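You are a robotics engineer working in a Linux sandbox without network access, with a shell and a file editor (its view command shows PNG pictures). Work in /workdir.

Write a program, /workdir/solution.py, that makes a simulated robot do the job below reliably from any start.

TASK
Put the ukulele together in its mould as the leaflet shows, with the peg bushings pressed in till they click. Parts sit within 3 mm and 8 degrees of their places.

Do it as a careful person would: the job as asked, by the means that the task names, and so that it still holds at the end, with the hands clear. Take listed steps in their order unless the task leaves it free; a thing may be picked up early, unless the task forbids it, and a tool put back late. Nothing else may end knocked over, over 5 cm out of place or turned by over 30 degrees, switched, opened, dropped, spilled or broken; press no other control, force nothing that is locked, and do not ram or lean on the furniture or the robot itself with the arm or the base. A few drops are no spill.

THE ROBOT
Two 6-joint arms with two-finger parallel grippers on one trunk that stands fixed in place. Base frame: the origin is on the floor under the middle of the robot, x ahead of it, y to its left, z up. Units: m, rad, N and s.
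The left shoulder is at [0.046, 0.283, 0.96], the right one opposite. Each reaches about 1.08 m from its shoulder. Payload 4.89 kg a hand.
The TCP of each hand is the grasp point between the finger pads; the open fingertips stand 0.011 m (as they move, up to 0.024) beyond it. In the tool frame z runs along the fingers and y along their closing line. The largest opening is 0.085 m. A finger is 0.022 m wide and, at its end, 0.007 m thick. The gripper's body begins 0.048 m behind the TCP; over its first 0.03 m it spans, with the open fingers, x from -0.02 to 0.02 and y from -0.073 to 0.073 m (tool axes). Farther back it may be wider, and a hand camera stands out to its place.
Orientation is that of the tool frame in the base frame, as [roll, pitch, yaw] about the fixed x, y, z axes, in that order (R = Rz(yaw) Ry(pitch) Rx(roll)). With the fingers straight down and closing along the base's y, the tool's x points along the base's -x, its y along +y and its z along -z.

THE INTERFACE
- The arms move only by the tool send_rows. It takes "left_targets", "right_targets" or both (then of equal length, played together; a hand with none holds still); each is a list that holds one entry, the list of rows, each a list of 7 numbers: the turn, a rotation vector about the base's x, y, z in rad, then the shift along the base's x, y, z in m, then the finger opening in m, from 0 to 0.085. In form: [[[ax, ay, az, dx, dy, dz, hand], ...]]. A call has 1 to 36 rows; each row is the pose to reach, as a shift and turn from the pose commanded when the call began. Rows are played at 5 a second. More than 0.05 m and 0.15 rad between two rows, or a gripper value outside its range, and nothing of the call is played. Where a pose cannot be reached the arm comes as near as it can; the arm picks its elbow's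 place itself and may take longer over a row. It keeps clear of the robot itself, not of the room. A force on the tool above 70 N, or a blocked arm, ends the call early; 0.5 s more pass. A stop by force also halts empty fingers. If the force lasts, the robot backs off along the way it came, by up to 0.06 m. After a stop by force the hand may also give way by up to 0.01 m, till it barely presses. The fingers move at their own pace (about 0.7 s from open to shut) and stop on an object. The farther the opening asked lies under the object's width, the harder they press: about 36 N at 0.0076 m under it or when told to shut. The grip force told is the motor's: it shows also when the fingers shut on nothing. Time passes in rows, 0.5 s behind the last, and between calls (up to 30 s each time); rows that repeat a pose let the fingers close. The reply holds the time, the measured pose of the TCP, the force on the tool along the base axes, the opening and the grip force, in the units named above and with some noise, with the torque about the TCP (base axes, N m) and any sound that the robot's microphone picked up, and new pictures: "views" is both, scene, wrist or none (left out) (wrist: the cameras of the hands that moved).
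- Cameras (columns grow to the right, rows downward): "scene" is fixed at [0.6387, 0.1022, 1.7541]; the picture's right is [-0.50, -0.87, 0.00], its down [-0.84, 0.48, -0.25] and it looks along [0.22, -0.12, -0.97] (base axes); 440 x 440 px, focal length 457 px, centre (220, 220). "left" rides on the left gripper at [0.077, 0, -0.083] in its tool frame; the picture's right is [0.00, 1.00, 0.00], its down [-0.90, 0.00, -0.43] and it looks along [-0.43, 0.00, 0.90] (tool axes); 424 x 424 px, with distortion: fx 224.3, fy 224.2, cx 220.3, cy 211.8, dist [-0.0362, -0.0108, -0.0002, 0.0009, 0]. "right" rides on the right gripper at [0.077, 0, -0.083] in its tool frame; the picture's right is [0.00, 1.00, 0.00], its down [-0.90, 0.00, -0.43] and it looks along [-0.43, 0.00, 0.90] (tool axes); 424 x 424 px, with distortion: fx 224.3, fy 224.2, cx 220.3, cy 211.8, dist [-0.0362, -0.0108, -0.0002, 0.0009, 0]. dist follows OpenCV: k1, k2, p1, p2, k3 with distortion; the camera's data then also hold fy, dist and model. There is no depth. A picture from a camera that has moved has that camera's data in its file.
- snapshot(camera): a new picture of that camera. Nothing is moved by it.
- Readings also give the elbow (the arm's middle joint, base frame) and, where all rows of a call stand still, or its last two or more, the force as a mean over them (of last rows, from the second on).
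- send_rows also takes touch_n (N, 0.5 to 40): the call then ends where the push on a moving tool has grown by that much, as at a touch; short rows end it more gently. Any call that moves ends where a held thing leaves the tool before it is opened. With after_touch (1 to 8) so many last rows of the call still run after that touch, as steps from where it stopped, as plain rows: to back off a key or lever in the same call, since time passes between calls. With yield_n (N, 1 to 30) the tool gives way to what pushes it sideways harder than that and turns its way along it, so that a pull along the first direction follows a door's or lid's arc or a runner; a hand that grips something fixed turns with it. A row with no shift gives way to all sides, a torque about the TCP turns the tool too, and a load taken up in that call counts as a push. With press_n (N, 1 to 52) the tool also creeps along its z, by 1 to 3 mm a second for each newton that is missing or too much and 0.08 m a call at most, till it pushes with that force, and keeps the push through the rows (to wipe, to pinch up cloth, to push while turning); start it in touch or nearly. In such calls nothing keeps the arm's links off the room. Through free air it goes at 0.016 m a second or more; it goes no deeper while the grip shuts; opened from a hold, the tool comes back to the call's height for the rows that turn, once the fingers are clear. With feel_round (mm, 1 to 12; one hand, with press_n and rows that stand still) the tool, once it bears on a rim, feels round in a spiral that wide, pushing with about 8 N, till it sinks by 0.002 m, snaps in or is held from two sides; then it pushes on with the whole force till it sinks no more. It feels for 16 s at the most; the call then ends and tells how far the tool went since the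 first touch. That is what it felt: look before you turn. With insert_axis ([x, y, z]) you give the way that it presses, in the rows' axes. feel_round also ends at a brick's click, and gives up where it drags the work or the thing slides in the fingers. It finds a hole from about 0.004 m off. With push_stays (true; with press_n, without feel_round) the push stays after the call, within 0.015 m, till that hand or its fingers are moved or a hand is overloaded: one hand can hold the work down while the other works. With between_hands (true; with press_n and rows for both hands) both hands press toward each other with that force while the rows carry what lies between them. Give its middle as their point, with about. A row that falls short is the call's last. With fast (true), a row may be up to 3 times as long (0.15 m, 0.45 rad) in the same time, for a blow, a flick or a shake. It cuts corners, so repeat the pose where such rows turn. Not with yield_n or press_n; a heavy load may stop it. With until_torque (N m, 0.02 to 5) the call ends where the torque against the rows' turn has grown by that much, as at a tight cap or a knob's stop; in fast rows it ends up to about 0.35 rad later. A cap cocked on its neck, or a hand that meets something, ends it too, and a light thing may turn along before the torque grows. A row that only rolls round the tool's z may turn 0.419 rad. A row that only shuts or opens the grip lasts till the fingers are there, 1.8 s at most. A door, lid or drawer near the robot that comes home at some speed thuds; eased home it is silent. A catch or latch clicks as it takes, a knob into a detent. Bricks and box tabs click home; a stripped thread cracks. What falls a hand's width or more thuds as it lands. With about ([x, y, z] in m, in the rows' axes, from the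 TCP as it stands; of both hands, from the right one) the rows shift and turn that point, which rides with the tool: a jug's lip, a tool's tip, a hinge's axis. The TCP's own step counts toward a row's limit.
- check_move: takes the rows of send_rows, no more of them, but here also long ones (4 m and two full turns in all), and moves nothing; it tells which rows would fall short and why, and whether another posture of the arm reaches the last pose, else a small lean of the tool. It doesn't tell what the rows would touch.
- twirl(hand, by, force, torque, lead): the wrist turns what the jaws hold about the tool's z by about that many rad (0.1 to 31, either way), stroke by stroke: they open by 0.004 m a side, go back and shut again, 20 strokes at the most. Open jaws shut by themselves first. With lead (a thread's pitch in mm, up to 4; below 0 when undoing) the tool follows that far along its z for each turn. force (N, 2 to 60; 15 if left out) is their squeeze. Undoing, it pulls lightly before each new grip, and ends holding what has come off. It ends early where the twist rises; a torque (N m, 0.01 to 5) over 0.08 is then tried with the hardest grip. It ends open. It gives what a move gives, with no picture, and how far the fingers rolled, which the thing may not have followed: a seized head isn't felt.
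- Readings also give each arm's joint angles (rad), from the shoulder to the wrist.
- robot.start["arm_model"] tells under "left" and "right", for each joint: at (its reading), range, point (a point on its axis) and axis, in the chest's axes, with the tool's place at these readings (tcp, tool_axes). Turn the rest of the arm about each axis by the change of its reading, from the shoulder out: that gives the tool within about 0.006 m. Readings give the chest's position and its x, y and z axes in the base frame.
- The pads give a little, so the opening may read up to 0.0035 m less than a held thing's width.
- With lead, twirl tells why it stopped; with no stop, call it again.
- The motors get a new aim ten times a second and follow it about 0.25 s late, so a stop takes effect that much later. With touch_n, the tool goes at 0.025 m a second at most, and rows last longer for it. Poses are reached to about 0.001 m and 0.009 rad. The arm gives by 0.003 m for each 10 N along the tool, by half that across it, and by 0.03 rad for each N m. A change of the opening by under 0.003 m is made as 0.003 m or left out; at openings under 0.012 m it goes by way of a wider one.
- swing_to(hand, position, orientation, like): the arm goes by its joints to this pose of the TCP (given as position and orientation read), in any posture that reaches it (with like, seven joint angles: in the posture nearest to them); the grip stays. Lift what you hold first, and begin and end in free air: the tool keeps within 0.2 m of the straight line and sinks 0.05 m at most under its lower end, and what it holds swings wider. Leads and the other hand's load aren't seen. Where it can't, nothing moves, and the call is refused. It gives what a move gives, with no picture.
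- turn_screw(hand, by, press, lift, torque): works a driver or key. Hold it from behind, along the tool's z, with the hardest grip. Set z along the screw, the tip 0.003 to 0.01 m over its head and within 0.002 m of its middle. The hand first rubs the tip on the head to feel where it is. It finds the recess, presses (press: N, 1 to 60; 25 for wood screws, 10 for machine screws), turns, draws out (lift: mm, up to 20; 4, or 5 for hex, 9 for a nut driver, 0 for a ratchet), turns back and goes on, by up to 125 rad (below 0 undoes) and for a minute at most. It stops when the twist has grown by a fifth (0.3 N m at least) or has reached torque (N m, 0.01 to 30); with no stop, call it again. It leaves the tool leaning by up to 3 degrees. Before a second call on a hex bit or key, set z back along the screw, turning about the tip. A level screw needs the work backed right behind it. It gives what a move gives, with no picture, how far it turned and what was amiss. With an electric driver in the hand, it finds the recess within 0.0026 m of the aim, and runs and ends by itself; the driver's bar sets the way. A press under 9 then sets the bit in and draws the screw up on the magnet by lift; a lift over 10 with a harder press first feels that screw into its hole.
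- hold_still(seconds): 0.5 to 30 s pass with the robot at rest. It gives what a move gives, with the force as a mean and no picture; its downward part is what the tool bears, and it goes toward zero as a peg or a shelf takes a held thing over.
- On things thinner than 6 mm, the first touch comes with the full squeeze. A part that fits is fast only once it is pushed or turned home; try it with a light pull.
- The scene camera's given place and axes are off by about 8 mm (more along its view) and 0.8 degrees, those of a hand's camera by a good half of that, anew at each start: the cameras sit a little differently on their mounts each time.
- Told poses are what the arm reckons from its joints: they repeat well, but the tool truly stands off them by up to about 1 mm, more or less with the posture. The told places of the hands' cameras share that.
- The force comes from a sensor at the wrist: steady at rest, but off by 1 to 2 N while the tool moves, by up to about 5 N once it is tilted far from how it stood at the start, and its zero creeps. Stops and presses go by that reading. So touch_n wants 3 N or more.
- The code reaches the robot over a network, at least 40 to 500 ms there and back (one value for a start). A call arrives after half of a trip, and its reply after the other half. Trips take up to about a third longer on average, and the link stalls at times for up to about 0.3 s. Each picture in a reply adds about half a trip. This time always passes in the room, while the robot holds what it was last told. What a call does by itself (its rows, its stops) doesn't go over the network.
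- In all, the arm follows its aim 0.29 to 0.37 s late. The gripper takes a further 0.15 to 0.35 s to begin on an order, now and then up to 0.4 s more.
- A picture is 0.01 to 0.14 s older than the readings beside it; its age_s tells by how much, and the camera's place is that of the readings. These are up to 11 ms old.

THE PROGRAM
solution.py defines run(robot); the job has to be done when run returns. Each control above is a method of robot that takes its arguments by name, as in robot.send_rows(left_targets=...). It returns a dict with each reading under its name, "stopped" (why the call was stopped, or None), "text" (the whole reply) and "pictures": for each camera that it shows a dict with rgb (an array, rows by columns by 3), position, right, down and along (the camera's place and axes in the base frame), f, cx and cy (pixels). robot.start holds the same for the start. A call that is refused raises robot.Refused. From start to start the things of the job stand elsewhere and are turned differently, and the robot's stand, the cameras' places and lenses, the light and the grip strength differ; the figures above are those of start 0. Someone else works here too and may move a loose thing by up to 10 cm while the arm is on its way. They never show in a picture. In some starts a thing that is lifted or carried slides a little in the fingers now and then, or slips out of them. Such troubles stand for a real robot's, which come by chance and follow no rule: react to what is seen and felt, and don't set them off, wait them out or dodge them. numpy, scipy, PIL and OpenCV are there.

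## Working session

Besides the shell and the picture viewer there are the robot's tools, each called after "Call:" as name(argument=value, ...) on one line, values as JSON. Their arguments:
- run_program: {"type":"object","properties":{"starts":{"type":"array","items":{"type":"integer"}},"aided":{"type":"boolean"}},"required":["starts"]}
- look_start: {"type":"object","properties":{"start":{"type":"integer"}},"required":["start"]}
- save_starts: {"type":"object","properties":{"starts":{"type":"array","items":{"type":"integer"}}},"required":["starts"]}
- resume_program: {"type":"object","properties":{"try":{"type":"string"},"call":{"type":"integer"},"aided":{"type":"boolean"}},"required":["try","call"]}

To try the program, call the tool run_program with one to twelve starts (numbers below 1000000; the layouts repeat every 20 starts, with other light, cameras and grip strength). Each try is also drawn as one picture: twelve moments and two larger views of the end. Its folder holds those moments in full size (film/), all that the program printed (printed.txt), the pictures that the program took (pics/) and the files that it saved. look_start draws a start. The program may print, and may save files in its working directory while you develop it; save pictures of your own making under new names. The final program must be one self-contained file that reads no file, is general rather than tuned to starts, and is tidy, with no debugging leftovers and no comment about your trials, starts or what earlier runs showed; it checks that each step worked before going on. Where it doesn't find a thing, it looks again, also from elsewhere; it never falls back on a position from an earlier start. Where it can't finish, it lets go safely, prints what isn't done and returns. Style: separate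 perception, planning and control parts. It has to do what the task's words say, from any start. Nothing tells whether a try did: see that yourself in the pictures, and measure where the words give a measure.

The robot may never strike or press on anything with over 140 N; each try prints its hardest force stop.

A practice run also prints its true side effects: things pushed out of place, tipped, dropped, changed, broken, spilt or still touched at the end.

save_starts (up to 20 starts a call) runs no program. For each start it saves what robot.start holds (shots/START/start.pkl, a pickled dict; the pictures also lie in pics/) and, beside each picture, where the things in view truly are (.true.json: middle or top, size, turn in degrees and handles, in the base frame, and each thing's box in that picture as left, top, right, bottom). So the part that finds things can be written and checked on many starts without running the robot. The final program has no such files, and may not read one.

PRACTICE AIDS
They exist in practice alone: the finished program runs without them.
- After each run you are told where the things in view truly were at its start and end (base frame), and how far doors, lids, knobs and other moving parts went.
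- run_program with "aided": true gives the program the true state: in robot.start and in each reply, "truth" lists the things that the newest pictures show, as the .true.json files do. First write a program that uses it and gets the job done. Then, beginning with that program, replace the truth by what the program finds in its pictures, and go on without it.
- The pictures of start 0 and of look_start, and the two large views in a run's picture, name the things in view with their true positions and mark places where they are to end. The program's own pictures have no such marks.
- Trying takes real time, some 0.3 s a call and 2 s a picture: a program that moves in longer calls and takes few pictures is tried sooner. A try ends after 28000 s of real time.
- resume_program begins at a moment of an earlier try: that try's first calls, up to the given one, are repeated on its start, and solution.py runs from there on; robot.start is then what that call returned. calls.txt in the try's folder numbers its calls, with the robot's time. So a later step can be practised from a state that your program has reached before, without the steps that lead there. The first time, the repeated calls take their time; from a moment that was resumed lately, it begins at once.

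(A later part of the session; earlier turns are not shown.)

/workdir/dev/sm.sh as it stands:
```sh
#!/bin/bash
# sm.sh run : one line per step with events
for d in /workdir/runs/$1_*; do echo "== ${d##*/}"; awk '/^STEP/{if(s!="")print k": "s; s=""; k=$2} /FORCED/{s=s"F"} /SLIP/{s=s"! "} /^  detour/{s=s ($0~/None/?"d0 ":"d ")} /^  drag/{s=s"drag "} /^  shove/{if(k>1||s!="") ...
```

Call:
run_program(starts=[217,218,219,220,221,222,223,224], aided=true)

```text
start 217: the program ran to its end; ended at 2761 s after 1061 calls; force stops 0; side effects: none; picture: runs/046_start217/film.png
truly, at the start (base frame, m): short brace middle [1.001, 0.086, 0.746], turned 0.0 degrees; long brace middle [1.061, 0.094, 0.754], turned -5.0 degrees; soundboard middle [0.757, 0.241, 0.756], turned -90.0 degrees; ukulele neck middle [0.885, 0.194, 0.768], turned -90.0 degrees; fretboard middle [0.701, -0.131, 0.754], turned -90.0 degrees; bridge middle [0.692, 0.047, 0.744], turned -16.0 degrees; tuning peg middle [0.813, 0.055, 0.769], turned -90.0 degrees; bridge pin middle [0.777, 0.06, 0.759], turned -90.0 degrees; tuning peg middle [0.813, 0.013, 0.769], turned -90.0 degrees; bridge pin middle [0.777, 0.026, 0.759], turned -90.0 degrees; tuning peg middle [0.813, -0.029, 0.769], turned -90.0 degrees; bridge pin middle [0.777, -0.008, 0.759], turned -90.0 degrees; tuning peg middle [0.813, -0.071, 0.769], turned -90.0 degrees; bridge pin middle [0.777, -0.042, 0.759], turned -90.0 degrees; string nut middle [0.777, -0.115, 0.756], turned 0.0 degrees; saddle middle [0.777, -0.2, 0.756], turned 0.0 degrees
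truly, at the end (base frame, m): soundboard middle [0.959, -0.125, 0.808], turned -90.0 degrees; ukulele neck middle [0.96, 0.135, 0.783], turned -90.0 degrees; fretboard middle [0.96, 0.072, 0.809], turned -90.0 degrees; bridge middle [0.959, -0.163, 0.811], turned -90.0 degrees; tuning peg middle [0.976, 0.22, 0.791], turned -90.0 degrees; tuning peg middle [0.946, 0.257, 0.791], turned -90.0 degrees; tuning peg middle [0.945, 0.22, 0.791], turned -90.0 degrees; string nut middle [0.961, 0.19, 0.811], turned 90.0 degrees; saddle middle [0.959, -0.156, 0.816], turned 90.0 degrees; peg bushing middle [0.946, 0.257, 0.802], turned -109.0 degrees; peg bushing middle [0.976, 0.257, 0.802], turned -67.0 degrees; peg bushing middle [0.976, 0.22, 0.802], turned -30.0 degrees; peg bushing middle [0.946, 0.22, 0.802], turned -70.0 degrees; dome knob middle [0.697, 0.414, 0.749], turned -90.0 degrees; orange plug middle [0.715, -0.398, 0.746], turned 90.0 degrees; green plug middle [0.715, -0.352, 0.746], turned 90.0 degrees
failed [3]

start 218: the program ran to its end; ended at 2707 s after 1041 calls; force stops 0; side effects: uke bush3 on the floor; picture: runs/046_start218/film.png
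truly, at the start (base frame, m): short brace middle [1.027, 0.116, 0.754], turned -3.0 degrees; long brace middle [1.069, 0.109, 0.754], turned 4.0 degrees; soundboard middle [0.757, 0.241, 0.756], turned -90.0 degrees; ukulele neck middle [0.885, 0.194, 0.768], turned -90.0 degrees; fretboard middle [0.701, -0.131, 0.754], turned -90.0 degrees; bridge middle [0.686, 0.049, 0.744], turned -12.0 degrees; tuning peg middle [0.813, 0.055, 0.769], turned -90.0 degrees; bridge pin middle [0.777, 0.06, 0.759], turned -90.0 degrees; tuning peg middle [0.813, 0.013, 0.769], turned -90.0 degrees; bridge pin middle [0.777, 0.026, 0.759], turned -90.0 degrees; tuning peg middle [0.813, -0.029, 0.769], turned -90.0 degrees; bridge pin middle [0.777, -0.008, 0.759], turned -90.0 degrees; tuning peg middle [0.813, -0.071, 0.769], turned -90.0 degrees; bridge pin middle [0.777, -0.042, 0.759], turned -90.0 degrees; string nut middle [0.777, -0.115, 0.756], turned 0.0 degrees; saddle middle [0.777, -0.2, 0.756], turned 0.0 degrees
truly, at the end (base frame, m): soundboard middle [0.961, -0.125, 0.808], turned -90.0 degrees; ukulele neck middle [0.96, 0.135, 0.783], turned -90.0 degrees; fretboard middle [0.701, -0.131, 0.754], turned -90.0 degrees; bridge middle [0.686, 0.049, 0.744], turned -12.0 degrees; bridge pin middle [0.777, 0.06, 0.759], turned -90.0 degrees; tuning peg middle [0.918, 0.277, 0.748], turned -16.0 degrees; string nut middle [0.777, -0.115, 0.756], turned 0.0 degrees; saddle middle [0.777, -0.2, 0.756], turned 0.0 degrees; dome knob middle [0.697, 0.414, 0.749], turned -90.0 degrees; knurled nut middle [0.691, 0.56, 0.755], turned -90.0 degrees; orange plug middle [0.715, -0.398, 0.746], turned 90.0 degrees; orange plug middle [0.715, -0.442, 0.746], turned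 90.0 degrees; green plug middle [0.715, -0.352, 0.746], turned 90.0 degrees; white plug middle [0.715, -0.488, 0.746], turned 90.0 degrees; green plug middle [0.715, -0.308, 0.746], turned 90.0 degrees; dome knob middle [0.749, 0.414, 0.749], turned -90.0 degrees
failed [6, 11]

start 219: the program ran to its end; ended at 2116 s after 808 calls; force stops 0; side effects: none; picture: runs/046_start219/film.png
truly, at the start (base frame, m): short brace middle [1.022, 0.173, 0.752], turned -7.0 degrees; long brace middle [1.073, 0.103, 0.752], turned -9.0 degrees; soundboard middle [0.752, 0.242, 0.756], turned -93.0 degrees; ukulele neck middle [0.885, 0.194, 0.768], turned -90.0 degrees; fretboard middle [0.704, -0.129, 0.754], turned -92.0 degrees; bridge middle [0.686, 0.059, 0.744], turned 22.0 degrees; tuning peg middle [0.813, 0.055, 0.769], turned -90.0 degrees; tuning peg middle [0.813, 0.013, 0.769], turned -90.0 degrees; tuning peg middle [0.813, -0.029, 0.769], turned -90.0 degrees; tuning peg middle [0.813, -0.071, 0.769], turned -90.0 degrees; bridge pin middle [0.777, -0.042, 0.759], turned -90.0 degrees; string nut middle [0.777, -0.115, 0.756], turned 0.0 degrees; saddle middle [0.777, -0.2, 0.756], turned 0.0 degrees; peg bushing middle [0.802, -0.119, 0.759], turned -93.0 degrees; peg bushing middle [0.805, -0.162, 0.759], turned -89.0 degrees; peg bushing middle [0.813, -0.196, 0.759], turned -84.0 degrees
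truly, at the end (base frame, m): soundboard middle [0.96, -0.124, 0.808], turned -90.0 degrees; ukulele neck middle [0.961, 0.134, 0.783], turned -90.0 degrees; fretboard middle [0.96, 0.071, 0.809], turned -90.0 degrees; bridge middle [0.961, -0.162, 0.811], turned -90.0 degrees; bridge pin middle [0.982, -0.167, 0.808], turned -85.0 degrees; bridge pin middle [0.94, -0.167, 0.808], turned -102.0 degrees; bridge pin middle [0.954, -0.167, 0.808], turned -104.0 degrees; bridge pin middle [0.968, -0.167, 0.808], turned -89.0 degrees; string nut middle [0.961, 0.188, 0.812], turned -90.0 degrees; saddle middle [0.961, -0.156, 0.816], turned 90.0 degrees; dome knob middle [0.697, 0.414, 0.749], turned -90.0 degrees; orange plug middle [0.715, -0.398, 0.746], turned 90.0 degrees; orange plug middle [0.715, -0.442, 0.746], turned 90.0 degrees; green plug middle [0.715, -0.352, 0.746], turned 90.0 degrees; green plug middle [0.715, -0.308, 0.746], turned 90.0 degrees; white plug middle [0.715, -0.488, 0.746], turned 90.0 degrees
failed []

start 220: the program ran to its end; ended at 1234 s after 490 calls; force stops 0; side effects: none; picture: runs/046_start220/film.png
truly, at the start (base frame, m): short brace middle [1.025, 0.117, 0.754], turned 1.0 degrees; long brace middle [1.074, 0.113, 0.754], turned 5.0 degrees; soundboard middle [0.757, 0.241, 0.756], turned -90.0 degrees; ukulele neck middle [0.885, 0.194, 0.768], turned -90.0 degrees; fretboard middle [0.701, -0.131, 0.754], turned -90.0 degrees; bridge middle [0.699, 0.05, 0.744], turned 20.0 degrees; tuning peg middle [0.813, 0.055, 0.769], turned -90.0 degrees; tuning peg middle [0.813, 0.013, 0.769], turned -90.0 degrees; tuning peg middle [0.813, -0.029, 0.769], turned -90.0 degrees; tuning peg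 middle [0.813, -0.071, 0.769], turned -90.0 degrees; string nut middle [0.777, -0.115, 0.756], turned 0.0 degrees; saddle middle [0.777, -0.2, 0.756], turned 0.0 degrees; peg bushing middle [0.801, -0.188, 0.759], turned -88.0 degrees; green plug middle [0.715, -0.308, 0.746], turned 90.0 degrees; green plug middle [0.715, -0.352, 0.746], turned 90.0 degrees; orange plug middle [0.715, -0.398, 0.746], turned 90.0 degrees
truly, at the end (base frame, m): soundboard middle [0.96, -0.125, 0.808], turned -90.0 degrees; ukulele neck middle [0.96, 0.134, 0.783], turned -90.0 degrees; fretboard middle [0.96, 0.071, 0.809], turned -90.0 degrees; bridge middle [0.96, -0.163, 0.811], turned -90.0 degrees; bridge pin middle [0.777, 0.06, 0.759], turned -90.0 degrees; bridge pin middle [0.777, 0.026, 0.759], turned -90.0 degrees; string nut middle [0.96, 0.188, 0.811], turned 90.0 degrees; saddle middle [0.687, 0.263, 0.741], turned -33.0 degrees; dome knob middle [0.697, 0.414, 0.749], turned -90.0 degrees; dome knob middle [0.749, 0.414, 0.749], turned -90.0 degrees; output jack middle [0.753, 0.474, 0.755], turned -90.0 degrees; potentiometer middle [0.75, 0.528, 0.758], turned -90.0 degrees; potentiometer middle [0.75, 0.582, 0.758], turned -90.0 degrees; tortoiseshell scratchplate middle [0.898, 0.512, 0.753], turned -90.0 degrees; toggle switch middle [0.753, 0.636, 0.765], turned -90.0 degrees; pickup cap middle [0.723, 0.692, 0.749], turned -90.0 degrees
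~~^^^^^^^^^^^^^^^^^^^^^^^
  File "solution.py", line 2459, in park
    arm.fly(vantage(arm.model, spot_below, 0.3), self.airspace())
    ~~~~~~~^^^^^^^^^^^^^^^^^^^^^^^^^^^^^^^^^^^^^^^^^^^^^^^^^^^^^^
  File "solution.py", line 2327, in fly
    self.move(high_route(self.model, relief, self.aim, target, self.bulk()))
    ~~~~~~~~~^^^^^^^^^^^^^^^^^^^^^^^^^^^^^^^^^^^^^^^^^^^^^^^^^^^^^^^^^^^^^^^
  File "solution.py", line 2303, in move
    raise Trouble(stopped)
<run_path>.Trouble: the arm fell short

failed [15, 16]

start 221: the program ran to its end; ended at 2372 s after 822 calls; force stops 0; side effects: none; picture: runs/046_start221/film.png
truly, at the start (base frame, m): short brace middle [1.021, 0.163, 0.753], turned -9.0 degrees; long brace middle [1.06, 0.087, 0.754], turned 0.0 degrees; soundboard middle [0.757, 0.241, 0.756], turned -90.0 degrees; ukulele neck middle [0.885, 0.194, 0.768], turned -90.0 degrees; fretboard middle [0.713, -0.131, 0.754], turned -94.0 degrees; bridge middle [0.71, 0.07, 0.744], turned 3.0 degrees; tuning peg middle [0.813, 0.055, 0.769], turned -90.0 degrees; bridge pin middle [0.777, 0.06, 0.759], turned -90.0 degrees; tuning peg middle [0.813, 0.013, 0.769], turned -90.0 degrees; bridge pin middle [0.777, 0.026, 0.759], turned -90.0 degrees; tuning peg middle [0.813, -0.029, 0.769], turned -90.0 degrees; bridge pin middle [0.777, -0.008, 0.759], turned -90.0 degrees; tuning peg middle [0.813, -0.071, 0.769], turned -90.0 degrees; string nut middle [0.777, -0.115, 0.756], turned 0.0 degrees; saddle middle [0.777, -0.2, 0.756], turned 0.0 degrees; peg bushing middle [0.807, -0.11, 0.759], turned -87.0 degrees
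truly, at the end (base frame, m): soundboard middle [0.961, -0.124, 0.808], turned -90.0 degrees; ukulele neck middle [0.96, 0.134, 0.783], turned -90.0 degrees; fretboard middle [0.96, 0.071, 0.809], turned -90.0 degrees; bridge middle [0.961, -0.162, 0.811], turned -89.0 degrees; tuning peg middle [0.945, 0.22, 0.791], turned -91.0 degrees; tuning peg middle [0.976, 0.257, 0.791], turned -90.0 degrees; tuning peg middle [0.976, 0.22, 0.791], turned -90.0 degrees; tuning peg middle [0.946, 0.257, 0.791], turned -90.0 degrees; string nut middle [0.961, 0.189, 0.811], turned 90.0 degrees; saddle middle [0.961, -0.156, 0.816], turned 90.0 degrees; peg bushing middle [0.976, 0.257, 0.802], turned -60.0 degrees; peg bushing middle [0.946, 0.257, 0.802], turned -67.0 degrees; peg bushing middle [0.976, 0.22, 0.802], turned -66.0 degrees; peg bushing middle [0.946, 0.22, 0.802], turned -34.0 degrees; dome knob middle [0.697, 0.414, 0.749], turned -90.0 degrees; orange plug middle [0.715, -0.398, 0.746], turned 90.0 degrees
failed []

start 222: the program ran to its end; ended at 1602 s after 673 calls; force stops 0; side effects: none; picture: runs/046_start222/film.png
truly, at the start (base frame, m): short brace middle [1.008, 0.144, 0.746], turned -3.0 degrees; long brace middle [1.072, 0.089, 0.754], turned 8.0 degrees; soundboard middle [0.752, 0.24, 0.756], turned -94.0 degrees; ukulele neck middle [0.885, 0.194, 0.768], turned -90.0 degrees; fretboard middle [0.703, -0.128, 0.754], turned -87.0 degrees; bridge middle [0.702, 0.05, 0.744], turned -17.0 degrees; tuning peg middle [0.813, 0.055, 0.769], turned -90.0 degrees; tuning peg middle [0.813, 0.013, 0.769], turned -90.0 degrees; tuning peg middle [0.813, -0.029, 0.769], turned -90.0 degrees; tuning peg middle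 [0.813, -0.071, 0.769], turned -90.0 degrees; string nut middle [0.777, -0.115, 0.756], turned 0.0 degrees; saddle middle [0.777, -0.2, 0.756], turned 0.0 degrees; peg bushing middle [0.806, -0.11, 0.759], turned -84.0 degrees; peg bushing middle [0.806, -0.157, 0.759], turned -111.0 degrees; peg bushing middle [0.817, -0.201, 0.759], turned -93.0 degrees; peg bushing middle [0.804, -0.231, 0.759], turned -97.0 degrees
truly, at the end (base frame, m): soundboard middle [0.96, -0.126, 0.808], turned -90.0 degrees; ukulele neck middle [0.96, 0.134, 0.783], turned -90.0 degrees; fretboard middle [0.96, 0.072, 0.809], turned -90.0 degrees; bridge middle [0.96, -0.165, 0.811], turned -90.0 degrees; string nut middle [0.961, 0.189, 0.812], turned 90.0 degrees; saddle middle [0.96, -0.159, 0.816], turned 90.0 degrees; dome knob middle [0.697, 0.414, 0.749], turned -90.0 degrees; orange plug middle [0.715, -0.398, 0.746], turned 90.0 degrees; knurled nut middle [0.691, 0.56, 0.755], turned -90.0 degrees; orange plug middle [0.715, -0.442, 0.746], turned 90.0 degrees; green plug middle [0.715, -0.352, 0.746], turned 90.0 degrees; white plug middle [0.715, -0.488, 0.746], turned 90.0 degrees; green plug middle [0.715, -0.308, 0.746], turned 90.0 degrees; dome knob middle [0.749, 0.414, 0.749], turned -90.0 degrees; output jack middle [0.753, 0.474, 0.755], turned -90.0 degrees; potentiometer middle [0.75, 0.528, 0.758], turned -90.0 degrees
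failed []

start 223: the program did not end by itself; ended at 1595 s after 662 calls; force stops 0; side effects: none; picture: runs/046_start223/film.png
truly, at the start (base frame, m): short brace middle [1.012, 0.14, 0.746], turned 1.0 degrees; long brace middle [1.062, 0.135, 0.754], turned 4.0 degrees; soundboard middle [0.757, 0.241, 0.756], turned -90.0 degrees; ukulele neck middle [0.885, 0.194, 0.768], turned -90.0 degrees; fretboard middle [0.699, -0.13, 0.754], turned -97.0 degrees; bridge middle [0.685, 0.058, 0.744], turned -15.0 degrees; tuning peg middle [0.813, 0.055, 0.769], turned -90.0 degrees; tuning peg middle [0.813, 0.013, 0.769], turned -90.0 degrees; bridge pin middle [0.777, 0.026, 0.759], turned -90.0 degrees; tuning peg middle [0.813, -0.029, 0.769], turned -90.0 degrees; bridge pin middle [0.777, -0.008, 0.759], turned -90.0 degrees; tuning peg middle [0.813, -0.071, 0.769], turned -90.0 degrees; bridge pin middle [0.777, -0.042, 0.759], turned -90.0 degrees; string nut middle [0.777, -0.115, 0.756], turned 0.0 degrees; saddle middle [0.777, -0.2, 0.756], turned 0.0 degrees; peg bushing middle [0.812, -0.11, 0.759], turned -96.0 degrees
truly, at the end (base frame, m): soundboard middle [0.96, -0.126, 0.808], turned -90.0 degrees; ukulele neck middle [0.96, 0.133, 0.783], turned -90.0 degrees; fretboard middle [0.96, 0.071, 0.809], turned -90.0 degrees; bridge middle [0.96, -0.165, 0.811], turned -90.0 degrees; tuning peg middle [0.975, 0.257, 0.791], turned -90.0 degrees; tuning peg middle [0.975, 0.22, 0.791], turned -90.0 degrees; tuning peg middle [0.945, 0.257, 0.791], turned -90.0 degrees; tuning peg middle [0.945, 0.22, 0.791], turned -89.0 degrees; string nut middle [0.96, 0.188, 0.811], turned 90.0 degrees; saddle middle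 [0.96, -0.159, 0.816], turned 90.0 degrees; peg bushing middle [0.975, 0.256, 0.802], turned -73.0 degrees; peg bushing middle [0.945, 0.256, 0.802], turned -50.0 degrees; peg bushing middle [0.975, 0.219, 0.802], turned -120.0 degrees; peg bushing middle [0.945, 0.219, 0.802], turned -65.0 degrees; dome knob middle [0.697, 0.414, 0.749], turned -90.0 degrees; orange plug middle [0.715, -0.398, 0.746], turned 90.0 degrees
failed []

start 224: the program ran to its end; ended at 1923 s after 753 calls; force stops 0; side effects: none; picture: runs/046_start224/film.png
truly, at the start (base frame, m): short brace middle [1.009, 0.115, 0.746], turned -3.0 degrees; long brace middle [1.065, 0.115, 0.754], turned 0.0 degrees; soundboard middle [0.757, 0.241, 0.756], turned -90.0 degrees; ukulele neck middle [0.885, 0.194, 0.768], turned -90.0 degrees; fretboard middle [0.701, -0.131, 0.754], turned -90.0 degrees; bridge middle [0.712, 0.068, 0.744], turned 31.0 degrees; tuning peg middle [0.813, 0.055, 0.769], turned -90.0 degrees; tuning peg middle [0.813, 0.013, 0.769], turned -90.0 degrees; tuning peg middle [0.813, -0.029, 0.769], turned -90.0 degrees; tuning peg middle [0.813, -0.071, 0.769], turned -90.0 degrees; string nut middle [0.777, -0.115, 0.756], turned 0.0 degrees; saddle middle [0.777, -0.2, 0.756], turned 0.0 degrees; green plug middle [0.715, -0.308, 0.746], turned 90.0 degrees; green plug middle [0.715, -0.352, 0.746], turned 90.0 degrees; orange plug middle [0.715, -0.398, 0.746], turned 90.0 degrees; orange plug middle [0.715, -0.442, 0.746], turned 90.0 degrees
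truly, at the end (base frame, m): soundboard middle [0.96, -0.126, 0.808], turned -89.0 degrees; ukulele neck middle [0.96, 0.134, 0.783], turned -90.0 degrees; fretboard middle [0.96, 0.072, 0.809], turned -90.0 degrees; bridge middle [0.961, -0.164, 0.811], turned -89.0 degrees; bridge pin middle [0.982, -0.17, 0.808], turned -88.0 degrees; bridge pin middle [0.954, -0.17, 0.808], turned -156.0 degrees; bridge pin middle [0.939, -0.17, 0.808], turned -105.0 degrees; string nut middle [0.959, 0.189, 0.811], turned 90.0 degrees; saddle middle [0.961, -0.158, 0.816], turned 91.0 degrees; peg bushing middle [0.945, 0.22, 0.802], turned -65.0 degrees; dome knob middle [0.697, 0.414, 0.749], turned -90.0 degrees; knurled nut middle [0.691, 0.522, 0.755], turned -90.0 degrees; orange plug middle [0.715, -0.398, 0.746], turned 90.0 degrees; knurled nut middle [0.691, 0.56, 0.755], turned -90.0 degrees; orange plug middle [0.715, -0.442, 0.746], turned 90.0 degrees; green plug middle [0.715, -0.352, 0.746], turned 90.0 degrees
failed []
```

```bash
cd /workdir/dev; ./sm.sh 046 | cut -c1-900; tail -5 ../runs/046_start223/printed.txt; tail -3 ../runs/046_start223/calls.txt | cut -c1-300; tail -3 ../runs/046_start223/trace.txt; ls ../runs/046_start223
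```

```text
== 046_start217
0: F! ! ;3: F! <tuning peg does not sh> <fingers missed tuning > drag <fingers missed tuning > <tuning peg does not sh> <tuning peg does not sh> d <tuning peg does not sh> <PRINT TROUBLE 3 tuning> ;14: F! ;18: F! ;
== 046_start218
6: F! d0 <there is no way to tak> d0 <there is no way to tak> d0 <there is no way to tak> d0 <there is no way to tak> d0 <there is no way to tak> d0 <there is no way to tak> <PRINT TROUBLE 6 tuning> ;11: <bushing did not click> <peg bushing does not s> <bushing did not click> d <peg bushing does not s> d d <fingers missed peg bus> d <peg bushing does not s> d0 <there is no way to tak> <PRINT TROUBLE 11 peg b> ;
== 046_start219
2: F! d <fingers met something > d ! ;12: F! ;14: <nut does not show in i> <nut does not show wher> <nut does not show in i> d <nut does not show in i> ;16: <arm fell short> ;
== 046_start220
8: F! ;13: F! ;14: <nut does not show in i> ;15: F! d d <arm fell short> <arm fell short> <PRINT TROUBLE 15 arm f> ;16: <arm fell short> <PRINT TROUBLE 16 arm f> CRASH ;
== 046_start221
0: ! ;1: F! ;5: F! ;6: F! ;12: ! d0 drag d ;13: F! ;15: F! ;17: F! ;
== 046_start222
2: F! d <fingers missed soundbo> ;13: F! ;14: F! <nut does not show in i> ;15: F! d <fingers missed saddle> d <fingers missed saddle> d0 drag d d ;19: F! ;
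== 046_start223
4: F! ;7: F! ;10: F! d d ;12: F! ;13: F! ;18: F! ;
== 046_start224
10: F! d d ;12: F! d ;14: F! ;16: <bridge pin does not sh> d <fingers missed bridge > d ! ;
failed []
660 1590.3 s send_rows
661 1590.4 s snapshot
662 1594.9 s send_rows
   lower True [0.47 0.19 7.91]
   fingers 14.1 14.3 F [-0.6 -0.3 -0.7]
   measure_host [ 0.87 -0.85 -0.29 -0.49  0.07 -4.69] m0.94 a0.98 n87
calls.txt
cases.pkl
film
film.png
fit00.png
fit01.png
fit02.png
fit03.png
fit04.png
fit05.png
fit06.png
fit07.png
fit08.png
fit09.png
fit10.png
fit11.png
fit12.png
fit13.png
fit14.png
fit15.png
fit16.png
fit17.png
fit18.png
fit19.png
log.pkls
pics
printed.txt
solution.py
start.pkl
state00.pkl
state01.pkl
state02.pkl
state03.pkl
state04.pkl
state05.pkl
state06.pkl
state07.pkl
state08.pkl
state09.pkl
state10.pkl
state11.pkl
state12.pkl
state13.pkl
state14.pkl
state15.pkl
state16.pkl
state17.pkl
state18.pkl
state19.pkl
trace.txt
```

```bash
cd /workdir/dev; ls src; wc src/*; ls ../runs | tail -12
```

```text
a_base.py
c_edges.py
d_hand.py
e_kit.py
f_picture.py
g_search.py
h_bench.py
i_astray.py
m_kinematics.py
n_relief.py
o_grips.py
p_braces.py
s_arm.py
t_job.py
   111    379   3244 src/a_base.py
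   178    915   7330 src/c_edges.py
    56    412   2402 src/d_hand.py
   333   2366  17565 src/e_kit.py
   158    928   7588 src/f_picture.py
   141    937   7656 src/g_search.py
   333   2144  16910 src/h_bench.py
   130    966   7107 src/i_astray.py
   103    639   4911 src/m_kinematics.py
   101    690   5391 src/n_relief.py
   423   3029  22833 src/o_grips.py
   163   1238   8124 src/p_braces.py
   154    835   7814 src/s_arm.py
   578   2907  27011 src/t_job.py
  2962  18385 145886 total
045_start213
045_start214
045_start215
045_start216
046_start217
046_start218
046_start219
046_start220
046_start221
046_start222
046_start223
046_start224
```

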